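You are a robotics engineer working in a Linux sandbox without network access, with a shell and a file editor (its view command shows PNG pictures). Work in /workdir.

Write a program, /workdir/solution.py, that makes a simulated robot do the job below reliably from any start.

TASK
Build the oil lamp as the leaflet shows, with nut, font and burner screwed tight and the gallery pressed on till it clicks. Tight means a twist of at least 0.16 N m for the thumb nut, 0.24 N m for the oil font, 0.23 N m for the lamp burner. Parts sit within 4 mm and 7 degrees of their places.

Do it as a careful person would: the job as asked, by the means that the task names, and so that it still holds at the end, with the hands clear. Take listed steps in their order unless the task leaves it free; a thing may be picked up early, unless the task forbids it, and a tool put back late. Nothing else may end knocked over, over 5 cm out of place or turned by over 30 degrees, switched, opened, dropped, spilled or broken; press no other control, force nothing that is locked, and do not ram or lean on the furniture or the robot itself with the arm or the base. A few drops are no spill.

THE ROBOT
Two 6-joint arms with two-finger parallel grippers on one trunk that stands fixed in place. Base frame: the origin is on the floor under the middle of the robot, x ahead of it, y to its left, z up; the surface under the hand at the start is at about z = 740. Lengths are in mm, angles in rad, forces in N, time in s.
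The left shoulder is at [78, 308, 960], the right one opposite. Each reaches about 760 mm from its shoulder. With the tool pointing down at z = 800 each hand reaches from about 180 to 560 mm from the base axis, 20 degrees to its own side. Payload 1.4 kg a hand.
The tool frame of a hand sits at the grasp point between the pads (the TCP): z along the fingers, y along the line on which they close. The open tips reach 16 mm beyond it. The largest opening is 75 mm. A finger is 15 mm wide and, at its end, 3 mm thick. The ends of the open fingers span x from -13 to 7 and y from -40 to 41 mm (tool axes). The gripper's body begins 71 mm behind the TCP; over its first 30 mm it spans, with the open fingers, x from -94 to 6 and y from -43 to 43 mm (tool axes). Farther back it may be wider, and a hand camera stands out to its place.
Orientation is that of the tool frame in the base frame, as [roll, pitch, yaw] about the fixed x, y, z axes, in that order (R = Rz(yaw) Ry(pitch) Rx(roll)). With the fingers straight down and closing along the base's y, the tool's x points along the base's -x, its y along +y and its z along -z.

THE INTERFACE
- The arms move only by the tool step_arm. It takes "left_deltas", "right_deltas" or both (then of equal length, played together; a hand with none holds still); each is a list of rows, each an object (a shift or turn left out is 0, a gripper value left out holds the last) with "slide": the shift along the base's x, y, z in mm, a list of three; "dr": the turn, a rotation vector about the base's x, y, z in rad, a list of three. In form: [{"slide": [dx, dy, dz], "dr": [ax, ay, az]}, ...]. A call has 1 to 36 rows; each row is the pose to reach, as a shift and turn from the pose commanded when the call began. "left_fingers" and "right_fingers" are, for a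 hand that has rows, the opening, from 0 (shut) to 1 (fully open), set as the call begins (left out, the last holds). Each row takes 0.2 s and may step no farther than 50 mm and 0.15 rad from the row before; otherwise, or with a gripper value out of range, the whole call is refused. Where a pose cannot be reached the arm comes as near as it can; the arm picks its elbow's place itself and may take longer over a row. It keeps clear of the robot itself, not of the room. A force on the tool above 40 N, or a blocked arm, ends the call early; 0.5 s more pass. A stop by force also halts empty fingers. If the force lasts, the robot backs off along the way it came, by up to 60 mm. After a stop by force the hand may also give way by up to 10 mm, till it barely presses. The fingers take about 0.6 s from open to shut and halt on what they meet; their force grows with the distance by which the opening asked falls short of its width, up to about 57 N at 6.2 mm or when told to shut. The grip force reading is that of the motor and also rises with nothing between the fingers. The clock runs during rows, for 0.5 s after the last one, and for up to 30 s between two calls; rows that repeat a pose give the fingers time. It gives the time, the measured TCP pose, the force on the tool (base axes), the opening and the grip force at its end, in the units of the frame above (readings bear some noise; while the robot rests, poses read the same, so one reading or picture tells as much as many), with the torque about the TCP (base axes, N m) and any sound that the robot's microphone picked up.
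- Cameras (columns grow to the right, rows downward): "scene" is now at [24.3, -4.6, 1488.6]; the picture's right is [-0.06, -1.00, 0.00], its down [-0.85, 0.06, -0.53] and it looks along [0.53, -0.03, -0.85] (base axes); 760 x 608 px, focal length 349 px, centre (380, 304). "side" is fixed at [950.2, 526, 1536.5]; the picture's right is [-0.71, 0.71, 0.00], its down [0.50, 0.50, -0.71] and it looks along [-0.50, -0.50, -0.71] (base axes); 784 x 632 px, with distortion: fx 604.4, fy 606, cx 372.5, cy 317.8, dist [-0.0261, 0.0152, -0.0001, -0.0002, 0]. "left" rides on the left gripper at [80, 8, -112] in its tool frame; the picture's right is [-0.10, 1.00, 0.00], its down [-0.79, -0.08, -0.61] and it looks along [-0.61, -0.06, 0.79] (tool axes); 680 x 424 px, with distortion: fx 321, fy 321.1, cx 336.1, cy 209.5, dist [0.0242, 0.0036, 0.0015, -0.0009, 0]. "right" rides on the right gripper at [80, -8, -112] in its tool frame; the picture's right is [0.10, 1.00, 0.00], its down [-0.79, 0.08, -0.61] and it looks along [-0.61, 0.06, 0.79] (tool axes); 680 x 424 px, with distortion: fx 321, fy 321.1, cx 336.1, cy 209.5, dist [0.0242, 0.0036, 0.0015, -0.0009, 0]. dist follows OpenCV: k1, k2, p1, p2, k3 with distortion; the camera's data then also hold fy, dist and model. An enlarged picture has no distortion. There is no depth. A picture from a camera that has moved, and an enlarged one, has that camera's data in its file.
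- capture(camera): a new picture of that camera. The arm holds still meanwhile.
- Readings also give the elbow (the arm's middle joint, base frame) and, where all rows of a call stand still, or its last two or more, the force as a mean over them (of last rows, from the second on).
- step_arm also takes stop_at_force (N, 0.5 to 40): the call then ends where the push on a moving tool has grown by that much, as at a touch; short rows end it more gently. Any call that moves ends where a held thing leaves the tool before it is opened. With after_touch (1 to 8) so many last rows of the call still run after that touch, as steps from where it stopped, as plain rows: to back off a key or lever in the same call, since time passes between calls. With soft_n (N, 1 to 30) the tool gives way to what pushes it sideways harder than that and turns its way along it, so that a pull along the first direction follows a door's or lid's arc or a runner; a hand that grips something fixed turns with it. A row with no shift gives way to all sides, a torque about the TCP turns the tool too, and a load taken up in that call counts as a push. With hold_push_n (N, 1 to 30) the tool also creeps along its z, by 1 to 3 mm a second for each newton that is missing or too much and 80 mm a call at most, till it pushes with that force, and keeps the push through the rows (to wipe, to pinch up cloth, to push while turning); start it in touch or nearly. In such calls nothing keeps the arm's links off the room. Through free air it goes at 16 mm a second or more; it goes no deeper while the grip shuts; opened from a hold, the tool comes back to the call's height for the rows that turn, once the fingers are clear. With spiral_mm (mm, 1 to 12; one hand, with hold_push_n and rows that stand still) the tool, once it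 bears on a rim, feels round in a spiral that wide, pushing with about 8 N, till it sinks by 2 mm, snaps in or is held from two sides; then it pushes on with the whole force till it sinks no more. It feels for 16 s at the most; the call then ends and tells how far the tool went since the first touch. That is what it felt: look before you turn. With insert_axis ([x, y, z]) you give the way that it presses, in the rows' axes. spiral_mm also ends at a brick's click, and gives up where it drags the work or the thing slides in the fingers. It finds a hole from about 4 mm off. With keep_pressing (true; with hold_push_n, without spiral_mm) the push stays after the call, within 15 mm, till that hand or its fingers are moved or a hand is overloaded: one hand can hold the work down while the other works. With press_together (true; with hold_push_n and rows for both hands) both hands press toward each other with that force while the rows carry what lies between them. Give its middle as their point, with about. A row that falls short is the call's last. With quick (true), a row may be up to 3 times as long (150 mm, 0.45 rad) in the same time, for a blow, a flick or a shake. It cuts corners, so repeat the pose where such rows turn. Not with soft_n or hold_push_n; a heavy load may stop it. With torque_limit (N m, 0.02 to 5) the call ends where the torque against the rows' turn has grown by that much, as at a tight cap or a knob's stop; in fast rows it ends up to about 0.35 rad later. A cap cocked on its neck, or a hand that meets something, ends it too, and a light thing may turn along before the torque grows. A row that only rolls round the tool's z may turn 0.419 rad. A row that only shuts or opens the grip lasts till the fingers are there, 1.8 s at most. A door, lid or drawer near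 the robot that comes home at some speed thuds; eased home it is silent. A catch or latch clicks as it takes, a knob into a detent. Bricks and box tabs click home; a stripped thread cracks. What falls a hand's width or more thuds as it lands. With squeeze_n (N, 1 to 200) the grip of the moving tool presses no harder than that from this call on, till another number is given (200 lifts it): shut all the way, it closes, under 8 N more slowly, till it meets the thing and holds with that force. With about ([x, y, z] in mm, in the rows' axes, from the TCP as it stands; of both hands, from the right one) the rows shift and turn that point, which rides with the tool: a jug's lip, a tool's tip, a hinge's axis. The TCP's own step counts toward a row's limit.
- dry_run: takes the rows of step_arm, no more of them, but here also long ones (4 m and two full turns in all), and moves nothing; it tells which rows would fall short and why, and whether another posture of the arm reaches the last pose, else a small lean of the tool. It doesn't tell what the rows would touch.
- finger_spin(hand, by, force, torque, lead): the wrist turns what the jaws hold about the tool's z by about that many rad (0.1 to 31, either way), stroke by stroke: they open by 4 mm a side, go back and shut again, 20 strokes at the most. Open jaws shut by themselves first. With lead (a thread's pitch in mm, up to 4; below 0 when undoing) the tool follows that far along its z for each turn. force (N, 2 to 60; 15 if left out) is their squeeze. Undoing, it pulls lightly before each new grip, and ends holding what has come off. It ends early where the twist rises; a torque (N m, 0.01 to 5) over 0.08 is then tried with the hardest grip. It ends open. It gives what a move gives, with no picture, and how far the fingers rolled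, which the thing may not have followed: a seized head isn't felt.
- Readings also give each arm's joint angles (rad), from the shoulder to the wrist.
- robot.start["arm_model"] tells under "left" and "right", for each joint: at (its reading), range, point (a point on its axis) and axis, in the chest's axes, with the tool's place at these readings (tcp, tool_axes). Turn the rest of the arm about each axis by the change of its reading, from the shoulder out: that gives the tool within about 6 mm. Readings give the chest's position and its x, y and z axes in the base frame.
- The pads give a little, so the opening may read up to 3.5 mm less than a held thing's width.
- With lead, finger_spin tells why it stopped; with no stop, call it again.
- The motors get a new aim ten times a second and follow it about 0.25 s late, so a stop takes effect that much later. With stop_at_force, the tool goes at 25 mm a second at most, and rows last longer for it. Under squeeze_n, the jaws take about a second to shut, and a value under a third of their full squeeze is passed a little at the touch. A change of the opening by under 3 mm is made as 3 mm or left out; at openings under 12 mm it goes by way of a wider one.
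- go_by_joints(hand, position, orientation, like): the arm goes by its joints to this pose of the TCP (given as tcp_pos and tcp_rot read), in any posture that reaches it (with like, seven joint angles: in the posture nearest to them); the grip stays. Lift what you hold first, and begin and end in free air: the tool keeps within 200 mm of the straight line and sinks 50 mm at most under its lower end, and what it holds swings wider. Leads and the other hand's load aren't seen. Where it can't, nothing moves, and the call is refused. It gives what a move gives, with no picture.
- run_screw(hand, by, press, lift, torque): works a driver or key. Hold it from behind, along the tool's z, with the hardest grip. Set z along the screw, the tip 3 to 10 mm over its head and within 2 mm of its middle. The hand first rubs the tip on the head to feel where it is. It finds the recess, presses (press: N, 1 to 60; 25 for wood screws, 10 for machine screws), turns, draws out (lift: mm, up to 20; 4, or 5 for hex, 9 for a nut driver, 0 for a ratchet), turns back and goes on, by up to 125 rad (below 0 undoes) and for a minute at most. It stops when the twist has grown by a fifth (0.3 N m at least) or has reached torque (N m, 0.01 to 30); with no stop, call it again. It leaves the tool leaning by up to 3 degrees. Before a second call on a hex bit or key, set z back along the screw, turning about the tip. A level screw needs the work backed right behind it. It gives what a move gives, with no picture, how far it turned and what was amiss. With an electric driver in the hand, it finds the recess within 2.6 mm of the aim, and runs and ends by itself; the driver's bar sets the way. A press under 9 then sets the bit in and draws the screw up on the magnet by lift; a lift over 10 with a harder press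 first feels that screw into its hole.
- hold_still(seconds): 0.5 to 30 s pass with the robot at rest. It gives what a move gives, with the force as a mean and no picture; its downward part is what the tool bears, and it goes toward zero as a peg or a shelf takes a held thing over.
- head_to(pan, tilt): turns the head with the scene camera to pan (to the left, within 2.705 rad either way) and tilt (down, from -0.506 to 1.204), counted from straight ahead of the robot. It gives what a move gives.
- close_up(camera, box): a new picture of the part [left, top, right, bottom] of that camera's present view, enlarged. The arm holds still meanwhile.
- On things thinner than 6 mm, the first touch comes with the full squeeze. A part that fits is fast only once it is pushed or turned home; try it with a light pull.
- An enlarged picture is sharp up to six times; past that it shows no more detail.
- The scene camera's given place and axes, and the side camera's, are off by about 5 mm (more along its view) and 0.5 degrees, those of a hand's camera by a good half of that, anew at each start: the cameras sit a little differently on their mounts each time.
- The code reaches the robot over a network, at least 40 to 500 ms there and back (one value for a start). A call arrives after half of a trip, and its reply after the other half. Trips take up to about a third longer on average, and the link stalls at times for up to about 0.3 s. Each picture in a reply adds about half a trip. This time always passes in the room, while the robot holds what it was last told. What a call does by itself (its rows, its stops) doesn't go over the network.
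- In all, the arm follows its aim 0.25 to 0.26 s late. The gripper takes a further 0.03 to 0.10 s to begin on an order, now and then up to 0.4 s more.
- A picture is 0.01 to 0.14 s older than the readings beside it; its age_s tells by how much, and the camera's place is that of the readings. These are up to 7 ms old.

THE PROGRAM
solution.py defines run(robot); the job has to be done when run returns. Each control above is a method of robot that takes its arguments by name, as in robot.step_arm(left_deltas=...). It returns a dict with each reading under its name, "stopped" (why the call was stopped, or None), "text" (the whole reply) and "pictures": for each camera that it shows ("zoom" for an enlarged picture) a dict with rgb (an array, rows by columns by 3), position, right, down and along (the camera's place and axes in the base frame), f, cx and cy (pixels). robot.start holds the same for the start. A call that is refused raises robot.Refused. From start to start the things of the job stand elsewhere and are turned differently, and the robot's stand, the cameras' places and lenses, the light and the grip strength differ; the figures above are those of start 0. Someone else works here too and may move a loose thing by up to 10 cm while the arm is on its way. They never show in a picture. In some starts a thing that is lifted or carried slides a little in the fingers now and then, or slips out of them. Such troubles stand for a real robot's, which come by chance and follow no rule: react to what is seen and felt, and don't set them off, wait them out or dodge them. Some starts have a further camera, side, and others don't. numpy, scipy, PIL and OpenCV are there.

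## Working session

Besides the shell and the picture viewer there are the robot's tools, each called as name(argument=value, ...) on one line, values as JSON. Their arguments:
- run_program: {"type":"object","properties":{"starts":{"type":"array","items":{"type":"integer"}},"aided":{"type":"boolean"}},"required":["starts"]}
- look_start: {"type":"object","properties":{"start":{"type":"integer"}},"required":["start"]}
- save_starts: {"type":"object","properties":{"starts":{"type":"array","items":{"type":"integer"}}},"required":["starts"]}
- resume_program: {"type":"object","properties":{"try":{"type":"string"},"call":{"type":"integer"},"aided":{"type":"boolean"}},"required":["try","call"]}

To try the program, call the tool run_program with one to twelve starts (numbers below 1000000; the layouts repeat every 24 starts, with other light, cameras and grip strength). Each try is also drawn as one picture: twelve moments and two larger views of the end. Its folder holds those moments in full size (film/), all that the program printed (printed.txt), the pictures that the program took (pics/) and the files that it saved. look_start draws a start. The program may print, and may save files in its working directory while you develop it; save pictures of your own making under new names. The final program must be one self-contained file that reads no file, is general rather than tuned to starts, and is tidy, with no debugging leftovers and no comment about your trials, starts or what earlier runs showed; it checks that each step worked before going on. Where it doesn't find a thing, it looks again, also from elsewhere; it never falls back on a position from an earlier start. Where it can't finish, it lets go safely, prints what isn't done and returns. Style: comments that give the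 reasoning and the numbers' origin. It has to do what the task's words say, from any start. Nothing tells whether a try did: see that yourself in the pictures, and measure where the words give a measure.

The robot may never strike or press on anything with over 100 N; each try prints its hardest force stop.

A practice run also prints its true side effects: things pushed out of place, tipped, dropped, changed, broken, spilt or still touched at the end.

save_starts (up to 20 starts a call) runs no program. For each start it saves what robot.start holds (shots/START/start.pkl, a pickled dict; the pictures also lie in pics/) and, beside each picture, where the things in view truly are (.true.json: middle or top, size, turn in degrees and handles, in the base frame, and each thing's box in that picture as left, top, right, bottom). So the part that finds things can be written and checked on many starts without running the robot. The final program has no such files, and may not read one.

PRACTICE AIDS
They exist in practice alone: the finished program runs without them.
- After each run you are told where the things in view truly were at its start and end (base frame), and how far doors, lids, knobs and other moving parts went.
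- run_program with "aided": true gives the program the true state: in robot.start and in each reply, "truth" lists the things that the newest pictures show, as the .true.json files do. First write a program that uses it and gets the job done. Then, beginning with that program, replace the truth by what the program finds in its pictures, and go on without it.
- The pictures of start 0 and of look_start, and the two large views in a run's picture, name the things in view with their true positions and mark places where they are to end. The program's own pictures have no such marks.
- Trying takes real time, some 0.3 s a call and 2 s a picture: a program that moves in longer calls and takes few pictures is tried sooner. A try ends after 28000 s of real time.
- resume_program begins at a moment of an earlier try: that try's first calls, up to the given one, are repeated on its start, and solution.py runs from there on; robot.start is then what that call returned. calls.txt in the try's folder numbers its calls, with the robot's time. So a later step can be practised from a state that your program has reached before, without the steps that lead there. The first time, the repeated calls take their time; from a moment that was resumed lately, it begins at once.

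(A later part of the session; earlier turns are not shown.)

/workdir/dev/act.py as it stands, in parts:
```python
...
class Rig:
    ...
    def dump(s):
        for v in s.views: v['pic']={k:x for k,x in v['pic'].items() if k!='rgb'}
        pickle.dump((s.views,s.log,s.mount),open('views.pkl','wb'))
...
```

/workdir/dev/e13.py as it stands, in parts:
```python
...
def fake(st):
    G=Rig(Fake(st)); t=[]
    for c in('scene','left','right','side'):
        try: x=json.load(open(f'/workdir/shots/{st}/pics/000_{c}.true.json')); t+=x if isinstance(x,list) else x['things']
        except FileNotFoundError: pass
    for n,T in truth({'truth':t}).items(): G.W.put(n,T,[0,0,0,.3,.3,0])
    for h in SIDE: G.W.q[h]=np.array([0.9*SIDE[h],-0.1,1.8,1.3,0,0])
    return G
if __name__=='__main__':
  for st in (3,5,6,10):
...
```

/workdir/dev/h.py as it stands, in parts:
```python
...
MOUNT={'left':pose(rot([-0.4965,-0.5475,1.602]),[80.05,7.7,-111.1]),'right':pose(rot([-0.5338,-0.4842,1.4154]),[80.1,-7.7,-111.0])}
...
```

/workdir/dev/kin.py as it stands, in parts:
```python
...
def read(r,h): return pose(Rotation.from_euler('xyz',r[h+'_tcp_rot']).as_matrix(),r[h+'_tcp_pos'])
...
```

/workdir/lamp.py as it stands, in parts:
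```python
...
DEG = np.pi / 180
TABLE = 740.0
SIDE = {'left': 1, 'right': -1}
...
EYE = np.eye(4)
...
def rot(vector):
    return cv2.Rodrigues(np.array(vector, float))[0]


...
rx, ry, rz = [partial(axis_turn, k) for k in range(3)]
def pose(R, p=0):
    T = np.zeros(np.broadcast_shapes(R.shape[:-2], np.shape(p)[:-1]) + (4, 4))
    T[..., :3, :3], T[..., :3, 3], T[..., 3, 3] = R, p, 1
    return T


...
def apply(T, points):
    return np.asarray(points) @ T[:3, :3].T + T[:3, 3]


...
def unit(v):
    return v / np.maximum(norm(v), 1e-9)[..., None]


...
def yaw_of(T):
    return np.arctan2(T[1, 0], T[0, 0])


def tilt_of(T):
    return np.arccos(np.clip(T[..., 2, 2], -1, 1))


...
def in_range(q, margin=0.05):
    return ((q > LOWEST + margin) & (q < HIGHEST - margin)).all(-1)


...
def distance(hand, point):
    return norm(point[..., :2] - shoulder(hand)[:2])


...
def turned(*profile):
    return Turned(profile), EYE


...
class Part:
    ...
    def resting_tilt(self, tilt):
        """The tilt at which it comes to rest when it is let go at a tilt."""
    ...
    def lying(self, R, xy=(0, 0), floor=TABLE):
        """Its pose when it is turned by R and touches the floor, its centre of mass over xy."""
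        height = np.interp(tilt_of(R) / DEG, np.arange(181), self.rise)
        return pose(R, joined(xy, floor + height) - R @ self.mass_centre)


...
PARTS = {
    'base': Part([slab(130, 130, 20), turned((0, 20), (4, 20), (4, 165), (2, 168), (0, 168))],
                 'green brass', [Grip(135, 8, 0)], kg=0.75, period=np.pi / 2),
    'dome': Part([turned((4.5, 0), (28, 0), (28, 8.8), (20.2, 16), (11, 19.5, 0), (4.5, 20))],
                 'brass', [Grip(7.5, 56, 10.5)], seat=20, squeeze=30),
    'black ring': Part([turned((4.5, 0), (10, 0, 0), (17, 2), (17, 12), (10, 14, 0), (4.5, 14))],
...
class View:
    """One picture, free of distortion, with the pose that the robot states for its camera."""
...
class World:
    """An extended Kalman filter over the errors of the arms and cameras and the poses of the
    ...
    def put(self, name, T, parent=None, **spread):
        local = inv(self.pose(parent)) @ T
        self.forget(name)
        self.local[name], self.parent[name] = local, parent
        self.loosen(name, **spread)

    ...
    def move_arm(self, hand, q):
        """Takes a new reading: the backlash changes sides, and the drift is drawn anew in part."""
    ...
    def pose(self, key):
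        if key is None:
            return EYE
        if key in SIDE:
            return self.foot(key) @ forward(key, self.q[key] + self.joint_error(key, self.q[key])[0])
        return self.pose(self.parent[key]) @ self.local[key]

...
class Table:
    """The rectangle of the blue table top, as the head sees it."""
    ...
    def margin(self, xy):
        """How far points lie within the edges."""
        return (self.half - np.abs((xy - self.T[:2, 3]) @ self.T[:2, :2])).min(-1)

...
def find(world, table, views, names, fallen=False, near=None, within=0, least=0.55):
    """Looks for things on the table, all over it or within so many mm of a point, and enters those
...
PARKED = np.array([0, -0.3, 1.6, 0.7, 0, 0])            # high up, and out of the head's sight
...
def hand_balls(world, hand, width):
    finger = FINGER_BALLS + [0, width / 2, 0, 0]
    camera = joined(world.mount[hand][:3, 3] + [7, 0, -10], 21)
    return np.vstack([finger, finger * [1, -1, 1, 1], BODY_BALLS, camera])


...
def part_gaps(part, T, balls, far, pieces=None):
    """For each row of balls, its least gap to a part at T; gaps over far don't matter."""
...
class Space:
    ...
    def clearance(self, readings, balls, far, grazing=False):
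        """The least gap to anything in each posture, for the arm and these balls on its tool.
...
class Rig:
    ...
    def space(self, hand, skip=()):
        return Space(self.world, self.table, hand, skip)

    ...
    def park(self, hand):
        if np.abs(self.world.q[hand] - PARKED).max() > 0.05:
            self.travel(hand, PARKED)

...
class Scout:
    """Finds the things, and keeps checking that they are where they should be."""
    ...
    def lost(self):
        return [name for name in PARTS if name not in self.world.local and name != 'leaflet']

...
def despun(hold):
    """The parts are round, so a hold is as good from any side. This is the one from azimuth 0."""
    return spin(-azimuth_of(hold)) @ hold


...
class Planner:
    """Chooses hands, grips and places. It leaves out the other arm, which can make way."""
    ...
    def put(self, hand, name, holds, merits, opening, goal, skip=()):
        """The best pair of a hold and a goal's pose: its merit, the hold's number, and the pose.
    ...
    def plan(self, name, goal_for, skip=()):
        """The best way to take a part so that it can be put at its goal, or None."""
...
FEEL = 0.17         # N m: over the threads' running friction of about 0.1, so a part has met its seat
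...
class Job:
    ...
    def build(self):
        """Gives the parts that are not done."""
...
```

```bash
        lift = LIFT if world.parent[name] is None else plan.rise
        world.put(name, shift(-aside * tool[:3, 1]) @ T, hand, tilt=0.04, turn=0.03)
        rig.glide(hand, up(lift) @ tool, pace=8)
        self.scout.check_hold(hand)

    def grasp(self, hand, name, grip, tool):
        self.rig.settle(hand, tool, grip.point, 0.9)
        self.rig.fingers(hand, 0, PARTS[name].squeeze)
        # The pads give, so the opening reads up to 3.5 mm less than the width.
        if not -5 < self.world.width[hand] - grip.width < 3:
            raise Trouble(f'the fingers did not close on the {name}')

    def release(self, hand):
        """Takes the arm's push off before the fingers open, so that it doesn't spring."""
        self.rig.follow(hand, [self.world.q[hand]] * 2)
        self.rig.fingers(hand, self.world.width[hand] + 17)

    def holding_at(self, hand, T):
        """The tool's pose that brings the held part to T."""
        return T @ despun(inv(self.world.local[self.rig.held(hand)]))

    def set_down(self, hand, goal_for, blind=False):
        rig, world, name = self.rig, self.world, self.rig.held(hand)
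        part, T = PARTS[name], self.planner.place_for(hand, goal_for)
        rig.travel(hand, rig.reading_for(hand, self.holding_at(hand, up(LIFT) @ T)))
        if not blind:
            self.scout.expect(rig.look(hand))
            self.scout.check_hold(hand)
        rig.settle(hand, self.holding_at(hand, up(6) @ T), world.local[name][:3, 3], 2, tries=3)
        rig.glide(hand, self.holding_at(hand, up(-1.5) @ T), pace=2)
        upright = tilt_of(T) < 0.01
        now = level(world.pose(name)) if upright else world.pose(name)
        world.put(name, part.lying(now[:3, :3], apply(now, part.mass_centre)[:2]))
        self.release(hand)
        world.jostle(name, 2.5)
        rig.back_off(hand)
        if upright and not blind:
            self.scout.expect(rig.look(hand), name)
        else:
            world.forget(name)
            self.scout.survey()

    # ------------------------------------------------------------------------ putting on

    def watch(self, hand, height, tools):
        """Has the idle hand look at a height of the lamp, to which the working one will come."""
        posture = self.planner.watch_posture(OTHER[hand], self.world.on_axis(height), tools)
        if posture is None:
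            raise Trouble('the lamp cannot be seen from the side')
        self.rig.travel(OTHER[hand], posture, 75)
        self.world.jostle('base', 1.5)
        self.scout.expect(self.rig.look(OTHER[hand]))

    def look_twice(self, hand, name, height):
        """Views a height of the lamp with both hands' cameras. The part must show in one, and so
        must the lamp."""
        radius = 45 + 0.8 * PARTS[name].radius
        results = [self.rig.look(camera, self.world.on_axis(height), radius) for camera in (OTHER[hand], hand)]
        shown = {key for shares in results for key, share in shares.items() if share > SEEN}
        if name not in shown or not (shown - {name}) & {'base', *self.world.borne_by('base')}:
            raise Trouble(f'the {name} and the lamp are not where they should be')

    def bring_near(self, hand, tool):
        """Carries a part low over the table up to the lamp, so that it can't fall far on the way."""
        rig, world, name = self.rig, self.world, self.rig.held(hand)
        way = (world.middle(name) - world.on_axis(0)) * [1, 1, 0]
        beside = PARTS['base'].radius + PARTS[name].radius + 30
        if norm(way) > beside + 60:
            foot = (tool @ world.local[name])[2, 3] - TABLE
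            space = rig.space(hand)
            postures = space.readings(shift(beside * unit(way)) @ up(np.array([40, 70, 110]) - foot) @ tool)
            free = in_range(postures) & (space.clearance(postures, rig.balls(hand), 20) >= 20)
            if free.any():
                rig.travel(hand, postures[free.argmax()])

    def put_on(self, hand, name):
        rig, world, part = self.rig, self.world, PARTS[name]
        goal = inv(world.pose('base')) @ self.planner.place_for(hand, self.planner.on_lamp)
        top, lowest = world.lamp_top(), goal[2, 3]

        def at(height):
            return self.holding_at(hand, world.pose('base') @ up(height) @ spin(yaw_of(goal)))

        def line_up(height, within):
            self.look_twice(hand, name, height + 5)
            rig.settle(hand, at(height), world.local[name][:3, 3], within)

        self.bring_near(hand, at(top))
        self.watch(hand, part.mouth, [at(lowest), at(top + OVER)])
        rig.travel(hand, rig.reading_for(hand, at(top + OVER)))
        self.scout.check_hold(hand)
        if top > part.mouth + 5:        # it has to pass over what stands in the middle
            line_up(top + 4, 1.5)
        else:
            self.look_twice(hand, name, top + 10)
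        rig.glide(hand, at(part.mouth + 5), pace=8)
        # The arm is soft, so 6 mm down is only a light touch if the part has missed.
        for _ in range(6):
            line_up(part.mouth + 2, 0.6)
            rig.glide(hand, at(part.mouth - 6), pace=2)
            world.loosen(name, tilt=0.02, side=0.5, axial=1.5)
            world.jostle('base', 0.5)
            self.look_twice(hand, name, part.mouth)
            place = world.on_lamp(name)[:3, 3]
            if place[2] < part.mouth - 2 and norm(place[:2]) < 2.5 + 0.03 * part.radius:
                break
            rig.glide(hand, up(part.mouth + 5 - place[2]) @ world.pose(hand), pace=4)
            world.loosen(name, tilt=0.02, side=0.5, axial=1)
        else:
            raise Trouble(f'the {name} does not go on')
        if lowest < part.mouth - 12:
            rig.glide(hand, at(lowest + 4), pace=7)
        rig.glide(hand, at(lowest - 2), pace=2)
        world.put(name, world.pose('base') @ up(part.rest) @ spin(yaw_of(world.on_lamp(name))), 'base',
                  tilt=0.02, turn=0.05, side=0.5, axial=2.5)
        if part.twist:      # a first stroke catches the thread, so that it stands fast
            self.turn(hand, name, FEEL)
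        self.release(hand)
        rig.back_off(hand)
        self.inspect(hand, name)

    def inspect(self, hand, name):
        """Sees from the side where a part that has been let go is on the lamp."""
        rig, world, part = self.rig, self.world, PARTS[name]
        world.jostle('base', 1)
        view = rig.picture(OTHER[hand], world.middle(name), 70 + 0.5 * part.radius)
        shares = [world.observe(view), self.scout.close_look(hand, name)]
        if max(share.get(name, 0) for share in shares) < SEEN:
            point = world.on_axis((part.seat + world.lamp_top()) / 2)
            if not self.scout.find_on_lamp(name, rig.picture(OTHER[hand], point, 120)):
                raise Trouble(f'the {name} is not on the lamp')

    def sits(self, name, height):
        """The task allows 4 mm and 7 degrees; sight is good to about 1 mm and 1.5 degrees."""
        if self.world.parent.get(name) != 'base':
            return False
        T = self.world.on_lamp(name)
        return T[2, 3] < height + 3 and norm(T[:2, 3]) < 3 and tilt_of(T) < 5.5 * DEG

    # ------------------------------------------------------------------------ screwing and pressing

    def turn(self, hand, name, limit, most=4.0, step=0.13):
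        """Turns the gripped part clockwise, as far as the hand has room. Gives True if the twist
        reached the limit. The push catches the thread, and keeps the base from turning along."""
        rig, world, part = self.rig, self.world, PARTS[name]
        lamp, space = world.pose('base'), rig.space(hand, [name])
        start = inv(lamp) @ world.pose(hand)
        angles = np.arange(0, most, step)
        tools = lamp @ up(-PITCH * angles / (2 * np.pi)) @ spin(-angles) @ start
        free = space.room(tools[None], hand_balls(world, hand, world.width[hand] + 8)) > 0
        free[:2] = True
        path = [world.reading_for(hand, tool) for tool in tools[np.cumprod(free) > 0]]
        tight = rig.follow(hand, path, push=np.minimum(1.5 * np.arange(1, len(path) + 1), 4), torque_limit=limit)
        angle = (azimuth_of(start) - azimuth_of(inv(lamp) @ world.pose(hand)) + 0.5) % (2 * np.pi) - 0.5
        sunk = np.clip(world.local[name][2, 3] - part.seat, 0, PITCH * max(angle, 0) / (2 * np.pi))
        world.put(name, world.pose(name) @ up(-sunk) @ spin(-angle), 'base', tilt=0.005, turn=0.12, side=0.3, axial=0.7)
        return tight

    def screw(self, name):
        """Runs a part down till the twist rises, then tightens it slowly with a fresh grip, to a
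        third over what is asked. If the fingers slip first, it tests for just what is asked."""
        rig, world, part = self.rig, self.world, PARTS[name]
        grip = part.grips[0]
        hand, tilt, azimuths = self.planner.strokes(name)

        def aim(azimuth, height=0):
            return up(height) @ grip.tool(world.pose(name), azimuth, tilt)

        def start():
            return azimuths[np.argmax(trim_gaps(part, inv(world.pose(name)) @ aim(azimuths), grip.width) > 5)]

        rig.park(OTHER[hand])
        rig.travel(hand, rig.reading_for(hand, aim(start(), 45)), grip.opening)
        limits, stage = [FEEL, part.twist + 0.08, part.twist + 0.02], 0
        for _ in range(30):
            world.jostle('base', 1.5)
            self.scout.expect(rig.look(hand), name)
            azimuth = start()
            rig.glide(hand, aim(azimuth, 14 * bool(part.trim) + 3))
            self.grasp(hand, name, grip, aim(azimuth))
            tight = self.turn(hand, name, limits[stage], *((1.4, 0.05) if stage else ()))
            self.release(hand)
            if tight and stage:
                break
            stage = (stage + 1) % 3 if tight or stage else 0
            # Back round, and high enough to pass over the burner's knob.
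            now = azimuths.mean() + wrap(azimuth_of(world.pose(hand)) - azimuths.mean())
            height = 14 * bool(part.trim) + 3
            rig.glide(hand, aim(now, height))
            arc = np.linspace(now, start(), int(abs(start() - now) / 0.13) + 2)[1:]
            rig.follow(hand, [rig.reading_for(hand, tool) for tool in aim(arc, height)])
        else:
            raise Trouble(f'the {name} does not get tight')
        rig.back_off(hand)
        self.watch(hand, part.seat, [world.pose(hand)])
        world.loosen(name, axial=2)
        self.inspect(hand, name)
        if not self.sits(name, part.seat):
            raise Trouble(f'the {name} jams short of its seat')

    def press(self, name):
        """Presses the gallery home with both fingertips on its floor, either side of the wick.
        A grip on its wall would slide before it clicks."""
        rig, world = self.rig, self.world
        R = lean(SPINS, 25 * DEG)
        holds = pose(R, [0, 0, 8] - R @ TIPS)
        merits = {hand: rig.space(hand, [OTHER[hand], name, 'wick', 'burner'])
                  .merit(world.pose(name) @ holds, hand_balls(world, hand, 23), (0, 25, 50)) for hand in SIDE}
        hand = max(SIDE, key=lambda hand: merits[hand].max())

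        def at(height):
            return world.pose(name) @ up(height) @ holds[merits[hand].argmax()]

        self.watch(hand, PARTS[name].mouth, [at(0), at(50)])
        rig.travel(hand, rig.reading_for(hand, at(45)), 23)
        rig.glide(hand, at(28))
        self.look_twice(hand, name, PARTS[name].mouth)
        rig.settle(hand, at(20), TIPS, 0.8)
        rig.glide(hand, at(-3), pace=4)
        touching, force = world.q[hand], 0
        while force < 36 and not rig.clicked:       # the robot stops a push of 40 N
            rig.follow(hand, [touching] * 4, push=force + np.arange(1, 5))
            force += 4
        rig.follow(hand, [touching] * 8, push=np.linspace(force, 0, 8))
        rig.glide(hand, at(40), pace=8)
        self.inspect(hand, name)
        if not rig.clicked:
            raise Trouble(f'the {name} does not click')

    # ------------------------------------------------------------------------ step by step

    def prepare(self):
        """Learns the arms' errors and brings the base to its site."""
        world, planner = self.world, self.planner
        for hand in SIDE:
            if hand not in self.rig.calibrated:
                self.scout.calibrate(hand)
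                self.rig.calibrated.add(hand)
        if self.scout.lost():
            self.scout.survey()
        if 'base' not in world.local:
            raise Trouble('the base is not to be found')

    def site_base(self):
        planner = self.planner
        planner.choose_site()
        if norm(planner.lane[1] - planner.lane[0]) > 1:
            for name in planner.in_lane(planner.lane):
                if PARTS[name].seat:
                    self.move_aside(name)
            self.set_down(self.fetch('base', planner.on_site), planner.on_site)
        planner.lane = np.array([self.world.pose('base')[:2, 3]] * 2)

    def add(self, name):
        part = PARTS[name]
        if not self.sits(name, part.rest):
            self.rig.clicked = False
            self.scout.expect(self.rig.look('scene'))
            self.put_on(self.fetch(name, self.planner.on_lamp), name)
            if not self.sits(name, part.rest):
                raise Trouble(f'the {name} does not sit right')
        if part.twist:
            self.screw(name)
        if name == 'gallery' and not self.rig.clicked:
            self.press(name)

    def free_hands(self):
        """Sets down what a hand holds, or leaves it on the lamp if it is too low to come off."""
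        rig, world = self.rig, self.world
        for hand in SIDE:
            name = rig.held(hand)
            if name and name != 'base' and norm(world.on_lamp(name)[:2, 3]) < 30:
                rise = world.lamp_top() + OVER - world.on_lamp(name)[2, 3]
                rig.glide(hand, up(max(rise, 0)) @ world.pose(hand), pace=7)
            if name:
                self.set_down(hand, self.planner.on_site if name == 'base' else self.planner.on_table, blind=True)
            elif np.abs(world.q[hand] - PARKED).max() > 0.05:
                self.release(hand)
                rig.back_off(hand)

    def attempt(self, step, *arguments):
        """Does a step. After any trouble it frees the hands, looks over the table and tries again."""
        for tries in range(8):
            try:
                if tries:
                    self.free_hands()
                    self.scout.survey()
                step(*arguments)
                return True
            except Trouble as trouble:
                print(f'Trouble: {trouble}.')
        return False

    def finish(self):
        self.free_hands()
        for hand in SIDE:
            self.rig.park(hand)

    def build(self):
        """Gives the parts that are not done."""
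        self.scout.begin()
        if not (self.attempt(self.prepare) and self.attempt(self.site_base)):
            return ORDER
        for k, name in enumerate(ORDER):
            if not self.attempt(self.add, name):
                return ORDER[k:]
            print(f'The {name} is on.')
        return []


def run(robot):
    job = Job(robot)
    left = job.build()
    job.attempt(job.finish)
    print('Not done: ' + ', '.join(left) + '.' if left else 'The lamp is built.')
EOF
python - <<'EOF'
p='/workdir/src/1_geometry.py'; s=open(p).read()
s=s.replace("from copy import deepcopy\n","from collections import namedtuple\n")
s=s.replace('''    d = point[:2] - shoulder(hand)[:2]
    return np.arctan2(d[1], d[0])''','''    d = point[..., :2] - shoulder(hand)[:2]
    return np.arctan2(d[..., 1], d[..., 0])''')
s=s.replace("np.arctan2(-tool[0, 1], tool[1, 1])","np.arctan2(-tool[..., 0, 1], tool[..., 1, 1])")
open(p,'w').write(s)

p='/workdir/src/2_shapes.py'; s=open(p).read()
s=s.replace('''    seat is the height of its foot over the table in the finished lamp, mouth the height at
    which it begins to go on. period is the turn after which it looks the same, 0 if it is round.
''','''    seat is the height of its foot over the table in the finished lamp, mouth the height at
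    which it begins to go on. A part with a twist is screwed down the last mm, its thread.
    period is the turn after which it looks the same, 0 if it is round.
''')
s=s.replace("period=0.0, reversible=False, glass=False):","thread=0.0, twist=0.0, period=0.0, reversible=False, glass=False):")
s=s.replace("        self.period, self.reversible, self.glass","        self.rest, self.twist = seat + thread, twist\n        self.period, self.reversible, self.glass")
s=s.replace("seat=143, reversible=True","seat=143, thread=7, twist=0.16, reversible=True")
s=s.replace("seat=156, kg=0.3","seat=156, thread=4, twist=0.24, kg=0.3")
s=s.replace("seat=218, mouth=228, period","seat=218, mouth=228, thread=4, twist=0.23, period")
open(p,'w').write(s)

p='/workdir/src/3_vision.py'; s=open(p).read()
s=s.replace("FEWEST_POINTS = 14\n",'''FEWEST_POINTS = 14
SEEN = 0.5      # a thing in its place has 0.7 to 0.95 of its outline on edges, a chance fit under 0.4


def fitting(shares):
    return sum(share > SEEN for share in shares.values())
''')
open(p,'w').write(s)

p='/workdir/src/4_world.py'; s=open(p).read()
s=s.replace("self.local, self.parent = {}, {}","self.local, self.parent, self.last_seen = {}, {}, {}")
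s=s.replace('''    def forget(self, name):
''','''    def jostle(self, name, mm):
        """Allows for a thing having been touched, where it lies or on the lamp."""
        flat = abs(self.pose(name)[2, 2]) > 0.999 and self.parent[name] is None
        self.loosen(name, tilt=0 if flat else 0.02 * mm, turn=0.015 * mm)
        self.stray(name, mm, 0 if flat else mm / 3)

    def forget(self, name):
        if name in self.local:
            self.last_seen[name] = self.middle(name)
''')
s=s.replace('''    def borne_by(self, parent):''','''    def turn_over(self, name):
        """Takes the other end of a reversible part for its foot."""
        self.put(name, self.pose(name) @ pose(rx(np.pi), 2 * PARTS[name].middle), self.parent[name])
        self.jostle(name, 3)

    def middle(self, name):
        return apply(self.pose(name), PARTS[name].middle)

    def on_axis(self, height):
        return apply(self.pose('base'), [0, 0, height])

    def on_lamp(self, name):
        return inv(self.pose('base')) @ self.pose(name)

    def lamp_top(self, without=None):
        return max([PARTS['base'].height] + [self.local[name][2, 3] + PARTS[name].height
                                             for name in self.borne_by('base') if name != without])

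    def borne_by(self, parent):''')
s=s.replace('''    def observe(self, view, names=None, rough=True):
        """Fits the state to a picture. Gives, for each thing that it should show, the share of
        the outline that lies on edges. Without rough, the outlines must begin nearly in place."""
        asked = names = list(self.local) if names is None else names
''','''    def observe(self, view, names=None, least=1):
        """Fits the state to a picture, unless fewer than least things fit then. Gives, for each
        thing that it should show, the share of the outline that lies on edges."""
        names = list(self.local) if names is None else names
''')
old=s[s.index("            return K @ miss, K @ H, miss"):]
new='''            return K @ miss, K @ H

        x, gain = np.zeros(len(self.P)), np.zeros_like(self.P)
        paired, rows = self.pair_up(view, names)
        if rows:
            x = solve(rows, x)[0]
        for tolerance in TOLERANCES:
            rows = []
            for outline, J in self.outlines(view, paired, 150).values():
                share, information, pull = outline.match(tolerance)
                if share > 0.35:
                    # However sharp the fit, the shapes and lenses leave this much doubt.
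                    doubt = np.r_[[0.002] * 3, 0.08, 0.08, 0.1 + 0.002 * outline.T[2, 3]]
                    C = np.linalg.inv(information + np.diag([0.1] * 3 + [1e-5] * 3))
                    whiten = np.linalg.inv(np.linalg.cholesky(C + np.diag(doubt ** 2)))
                    rows.append((whiten @ J, whiten @ C @ pull))
            if not rows:
                break
            x, gain = solve(rows, x)
        shares = {name: outline.match(1.3)[0] for name, (outline, _) in self.outlines(view, names, 150).items()}
        if rows and fitting(shares) >= least:
            self.P = self.P - gain @ self.P
            self.P = (self.P + self.P.T) / 2
        else:
            move_to(0 * x)
        return shares


'''
s=s.replace(old,new)
open(p,'w').write(s)

p='/workdir/src/5_finder.py'; s=open(p).read()
s=s.replace("near=None, least=0.55)","near=None, within=0, least=0.55)")
s=s.replace("all over it or within 150 mm of a point","all over it or within so many mm of a point")
s=s.replace("< 150 + size / 2]","< within + size]")
open(p,'w').write(s)

p='/workdir/src/6_space.py'; s=open(p).read()
old=s[s.index("        self.other_arm, other = None"):s.index("    def readings(self, tools)")]
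new='''        self.other_arm = np.zeros((0, 4))
        if OTHER[hand] not in skip:
            self.make_way(world.q[OTHER[hand]])

    def make_way(self, reading):
        """Keeps clear of the other arm in a posture."""
        other = OTHER[self.hand]
        tool, joints, _ = linkage(other, reading + self.world.joint_error(other, reading)[0])
        rough_hand = np.array([(-5, 0, -10, 55), (-45, 0, -70, 70), (-44, 0, -150, 45), (75, 0, -118, 45)])
        load = [joined(apply(self.world.local[name], PARTS[name].middle), PARTS[name].reach)
                for name in self.world.borne_by(other)]
        balls = np.vstack([moved(tool, np.vstack([rough_hand, *load])), arm_balls(joints) + [0, 0, 0, 15]])
        self.other_arm = np.vstack([self.other_arm, moved(self.world.foot(other), balls)])

'''
s=s.replace(old,new)
s=s.replace("if self.other_arm is not None:","if len(self.other_arm):")
open(p,'w').write(s)

p='/workdir/src/7_rig.py'; s=open(p).read()
s=s.replace("        self.clicked = False\n","        self.calibrated, self.clicked = set(), False\n")
open(p,'w').write(s)
EOF
mv src/9z_job.py src/a_job.py; cat > build.sh <<'EOF'
#!/bin/bash
cd /workdir; cat $(LC_ALL=C ls src/[0-9a-z]_*.py) > lamp.py
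EOF
./build.sh; python -c "import lamp"; wc lamp.py; python -m pyflakes lamp.py 2>&1 | head
```

```text
  2313  14212 115068 lamp.py
python3.13: No module named pyflakes
```

```bash
cd /workdir/dev && cat > mk_layouts.py <<'EOF'
from h import *
out={}
for st in range(24,36):
    W,V=survey(st); tb=Table(V[0]); find(W,tb,V[:1],['leaflet'],least=0.3); find(W,tb,V[1:],[n for n in PARTS if n!='leaflet'])
    out[st-24]=({n:W.pose(n) for n in W.local},tb.T,tb.half); print(st,tb.T[:2,3],tb.half,yaw_of(tb.T)/DEG)
pickle.dump(out,open('layouts.pkl','wb'))
EOF
python mk_layouts.py
cat > fake.py <<'EOF'
"""planning dry runs: perfect sight, perfect arms"""
from h import *
import lamp,types
LAY=pickle.load(open('/workdir/dev/layouts.pkl','rb'))
def shuffled(st,seed):
    T,tT,half=LAY[st]; T=dict(T); rng=np.random.default_rng(seed); pool=np.array([LAY[k][0][n][:2,3] for k in LAY for n in LAY[k][0] if n not in('leaflet','base')])
    tb=Table.__new__(Table); tb.T,tb.half=tT,half; done=['base','leaflet']
    for n in sorted([n for n in T if n not in done],key=lambda n:-PARTS[n].radius):
        while True:
            xy=pool[rng.integers(len(pool))]+rng.normal(0,12,2)
            if tb.margin(xy)>PARTS[n].radius+10 and min(distance(h,xy) for h in SIDE)<692 and all(part_gaps(PARTS[o],T[o],np.array([[[*xy,750,0.]]]),200)[0]>PARTS[n].radius+GAP for o in done): break
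        T[n]=pose(rz(rng.uniform(0,6.3)),[*xy,TABLE]); done.append(n)
    return T,tT,half
GAP=25
class Fake(Rig):
    def __init__(s,lay,verbose):
        T,tT,half=lay; s.world=W=World(MOUNT); s.table=Table.__new__(Table); s.table.T,s.table.half=tT,half
        s.bias={h:np.zeros(6) for h in SIDE}; s.calibrated=set(); s.clicked=False; s.t=0; s.pics=0; s.verbose=verbose; s.turned={}; s.gripw=0; s.notes=[]
        s.lens={h:View(h,EYE,np.array([321.,321]),np.array([336.,209]),np.zeros((424,680,3),np.uint8)) for h in SIDE}
        for h in SIDE: W.move_arm(h,PARKED.copy()); W.width[h]=75
        for n in T: W.put(n,T[n])
        W.observe=lambda view,names=None,least=1:{n:0.9 for n in W.local}
    def picture(s,*a): s.pics+=1
    def follow(s,hand,path,push=0.,opening=None,torque_limit=None,squeeze_n=None):
        W=s.world
        if opening is not None: W.width[hand]=s.gripw if opening==0 else min(75,opening)
        path=np.array(path); s.t+=0.2*len(path)+1
        if not in_range(path,0.0).all(): s.notes.append('RANGE '+s.step)
        if np.max(push)>15: s.clicked=True
        if np.abs(np.diff(np.vstack([W.q[hand],path]),axis=0)).max()>0.45: s.notes.append('JUMP '+s.step)
        near=[n for n in W.local if W.parent[n]!=hand and (n==s.step or n==s.target)]+(['wick','burner'] if s.step=='gallery' else [])
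        g=s.space(hand,near).clearance(path,hand_balls(W,hand,W.width[hand]),5,True).min()
        if g<=0: s.notes.append(f'HIT {s.step} {g:.1f} {sys._getframe(1).f_code.co_name}/{sys._getframe(2).f_code.co_name}/{sys._getframe(3).f_code.co_name}')
        if torque_limit:
            left=PARTS[s.step].rest-PARTS[s.step].seat; left=left/1.25*2*np.pi-s.turned.get(s.step,0); step=0.13 if torque_limit==FEEL else 0.05
            k=int(max(left,0.2)/step)+1; stop=k<len(path); path=path[:k+1]; s.turned[s.step]=s.turned.get(s.step,0)+step*(len(path)-1); s.strokes+=1
            W.move_arm(hand,path[-1]); return stop
        W.move_arm(hand,path[-1]); return False
def make(lay,verbose=False):
    J=Job.__new__(Job); J.rig=R=Fake(lay,verbose); J.world=W=R.world; J.scout=Scout(R); J.planner=Planner(R); R.step=R.target='prep'; R.strokes=0; R.moves=[]
    J.scout.begin=lambda:None; R.lastrest={}
    def survey():
        for h in SIDE: R.park(h)
        for n in J.scout.lost():
            T=R.lastrest[n]; P=PARTS[n]; t=tilt_of(T); r=P.resting_tilt(t); ax=unit(np.cross([0,0,1.],T[:3,2]))
            W.put(n,P.lying(rot(ax*(r-t))@T[:3,:3],apply(T,P.mass_centre)[:2])); R.moves.append(f'{n}:{t/DEG:.0f}>{r/DEG:.0f}')
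    J.scout.survey=survey; fg=W.forget
    def forget(n):
        if n in W.local: R.lastrest[n]=W.pose(n)
        fg(n)
    W.forget=forget
    g0=J.grasp
    def grasp(h,n,grip,tool): R.gripw=grip.width-1; g0(h,n,grip,tool)
    J.grasp=grasp; p0=J.pick
    def pick(n,plan):
        R.target=n; H=despun(plan.hold); tilt=np.arctan2(H[0,2],-H[2,2])/DEG
        R.moves.append(f'{n[:5]}/{plan.hand[0]}{tilt:.0f}'+(f'({plan.merit:.0f})' if plan.merit<6 else '')); p0(n,plan)
    J.pick=pick; a0=J.add
    def add(n): R.step=n; a0(n)
    J.add=add
    return J
if __name__=='__main__':
    for a in sys.argv[1:]:
        st,*seed=map(int,a.split(':')); J=make(shuffled(st,seed[0]) if seed else LAY[st]); t0=time.process_time(); left=J.build(); R=J.rig
        print(a,'LEFT' if left else 'ok',left[:1],f'cpu {time.process_time()-t0:.0f} robot {R.t:.0f}s pics {R.pics} strokes {R.strokes} site',J.planner.lane[1],' '.join(R.moves),sorted(set(R.notes)),flush=True)
EOF
timeout 500 python fake.py 0
```

```text
24 [576.07  46.62] [360.29 642.9 ] 0.7345209717750548
25 [577.5  45. ] [357.5 640. ] -0.0
26 [625.  157.5] [360.  642.5] 0.0
27 [636.28 183.26] [364.34 640.22] 0.35367318987846375
28 [593.56 146.26] [367.15 652.01] 0.37694045901298523
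29 [537.5 190. ] [357.5 640. ] 0.0
30 [596.96 132.39] [370.19 649.28] 0.29533645510673523
31 [623.09  56.35] [360.93 638.25] -0.3047561645507813
32 [580.   -7.5] [360.  647.5] 0.0
33 [672.8   92.78] [359.45 640.19] 0.49391686916351313
34 [545.12 145.02] [364.63 649.25] -0.5354537963867188
35 [590.07  49.81] [365.9  647.87] 0.5354589819908142
The dome is on.
The black ring is on.
The stem is on.
The brass ring is on.
The bead is on.
The cup is on.
The nut is on.
Trouble: the left arm falls short.
Trouble: the left arm falls short.
Trouble: the left arm falls short.
Trouble: the left arm falls short.
Trouble: the left arm falls short.
Trouble: the left arm falls short.
Trouble: the left arm falls short.
Trouble: the left arm falls short.
0 LEFT ['font'] cpu 3 robot 650s pics 151 strokes 12 site [399.81   0.15] black/l26 base/l38 dome/l26 black/l26 stem/l38 brass/r44 bead/r26 cup/r26 nut/l26 font/l26 []
```

```bash
cd /workdir/dev && cat >> fake.py <<'EOF'
EOF
python - <<'EOF'
p='/workdir/dev/fake.py'; s=open(p).read()
s=s.replace("if __name__=='__main__':","""import traceback
def quiet(*a):
    if 'Trouble' in a[0]:
        tb=traceback.extract_tb(sys.exc_info()[2]); m=a[0]+' @'+'/'.join(f'{f.name}:{f.lineno}' for f in tb[1:])
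        if m not in SAID: print('   ',m); SAID.append(m)
lamp.print=quiet; SAID=[]
if __name__=='__main__':""")
s=s.replace("t0=time.process_time();","t0=time.process_time(); SAID.clear();")
open(p,'w').write(s)
EOF
(python fake.py 0 1 2 3 4 5 > /tmp/a.txt & python fake.py 6 7 8 9 10 11 > /tmp/b.txt; wait; cat /tmp/a.txt /tmp/b.txt)
```

```text
    Trouble: the left arm falls short. @add:59/add:2261/screw:2171/reading_for:1485
0 LEFT ['font'] cpu 3 robot 650s pics 151 strokes 12 site [399.81   0.15] black/l26 base/l38 dome/l26 black/l26 stem/l38 brass/r44 bead/r26 cup/r26 nut/l26 font/l26 []
    Trouble: the right arm falls short. @add:59/add:2261/screw:2171/reading_for:1485
    Trouble: the left arm falls short. @add:59/add:2261/screw:2171/reading_for:1485
1 LEFT ['nut'] cpu 3 robot 393s pics 124 strokes 1 site [409.82   0.15] crown/l26 base/l26 dome/l26 black/l26 stem/l26 brass/l26 bead/r26 cup/l26 nut/l38 ['HIT nut -1.4 glide/back_off/put_on']
    Trouble: the left arm falls short. @add:59/add:2261/screw:2171/reading_for:1485
2 LEFT ['font'] cpu 4 robot 744s pics 169 strokes 12 site [369.86  50.18] font/l26 dome/l26 cup/l26 sprea/l26 base/l26 dome/l26 black/r32 stem/l26 brass/l26 bead/r26 cup/l26 nut/l26 font/l26 []
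    Trouble: the left arm falls short. @add:59/add:2261/screw:2171/reading_for:1485
3 LEFT ['font'] cpu 3 robot 664s pics 151 strokes 12 site [379.82  20.15] burne/l26 base/l26 dome/l26 black/l26 stem/l26 brass/l14 bead/l26 cup/l32 nut/l26 font/l44 []
    Trouble: the left arm falls short. @add:59/add:2261/screw:2171/reading_for:1485
4 LEFT ['font'] cpu 3 robot 649s pics 151 strokes 12 site [389.81  10.14] burne/l26 base/l26 dome/l26 black/r38 stem/l26 brass/r26 bead/l26 cup/r26 nut/r26 font/l26 []
    Trouble: the lamp cannot be seen from the side. @add:59/add:2257/put_on:2087/watch:2047
    Trouble: the left arm falls short. @add:59/add:2261/screw:2171/reading_for:1485
5 LEFT ['font'] cpu 4 robot 735s pics 167 strokes 12 site [349.83  80.13] burne/r26 black/r26 bead/l26 base/l26 dome/l26 black/l26 stem/r26 stem:0>0 stem/l26 brass/l26 bead/l26 cup/l26 nut/l26 font/l26 []
    Trouble: the left arm falls short. @add:59/add:2261/screw:2171/reading_for:1485
6 LEFT ['font'] cpu 3 robot 691s pics 157 strokes 12 site [349.83  50.14] cup/r26 bead/r26 base/l26 dome/l26 black/l26 stem/l26 brass/l26 bead/r26 cup/r26 nut/l26 font/l26 []
    Trouble: the right arm falls short. @add:59/add:2261/screw:2171/reading_for:1485
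    Trouble: the left arm falls short. @add:59/add:2261/screw:2171/reading_for:1485
7 LEFT ['nut'] cpu 3 robot 473s pics 142 strokes 1 site [439.82   0.18] burne/l26 bead/l26 brass/r26 sprea/r26 base/l44 dome/l26 black/r26 stem/l26 brass/r26 bead/l26 cup/r26 nut/l26 []
    Trouble: the left arm falls short. @add:59/add:2261/screw:2171/reading_for:1485
8 LEFT ['nut'] cpu 2 robot 335s pics 112 strokes 1 site [422.03   7.38] dome/l32 black/l26 stem/l26 brass/l26 bead/r26 cup/r26 nut/l26 ['HIT brass ring -1.0 fingers/grasp/grasp', 'HIT brass ring -1.0 glide/pick/pick', 'HIT brass ring -1.0 glide/settle/grasp']
    Trouble: the left arm falls short. @add:59/add:2261/screw:2171/reading_for:1485
9 LEFT ['nut'] cpu 3 robot 454s pics 142 strokes 1 site [419.85  20.14] dome/l26 stem/l26 burne/r26 sprea/l26 base/l62 dome/l26 black/r32 stem/l26 brass/l26 bead/l26 cup/r26 nut/l32 ['HIT nut -0.5 glide/back_off/put_on']
    Trouble: the right arm finds no way. @add:59/add:2261/screw:2193/watch:2048/travel:1475
10 LEFT ['nut'] cpu 7 robot 900s pics 142 strokes 25 site [349.91  59.76] base/r26 dome/l26 black/r32 stem/r44 brass/l26 bead/l32 cup/l26 nut/l26 ['HIT dome -1.0 fingers/grasp/grasp', 'HIT dome -1.0 glide/pick/pick', 'HIT dome -1.0 glide/settle/grasp']
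    Trouble: the left arm falls short. @add:59/add:2261/screw:2171/reading_for:1485
11 LEFT ['font'] cpu 3 robot 699s pics 157 strokes 12 site [399.82   0.16] burne/l14 chimn/r26 base/l26 dome/r26 black/r26 stem/l26 brass/l26 bead/l26 cup/l26 nut/l26 font/l38 []
```

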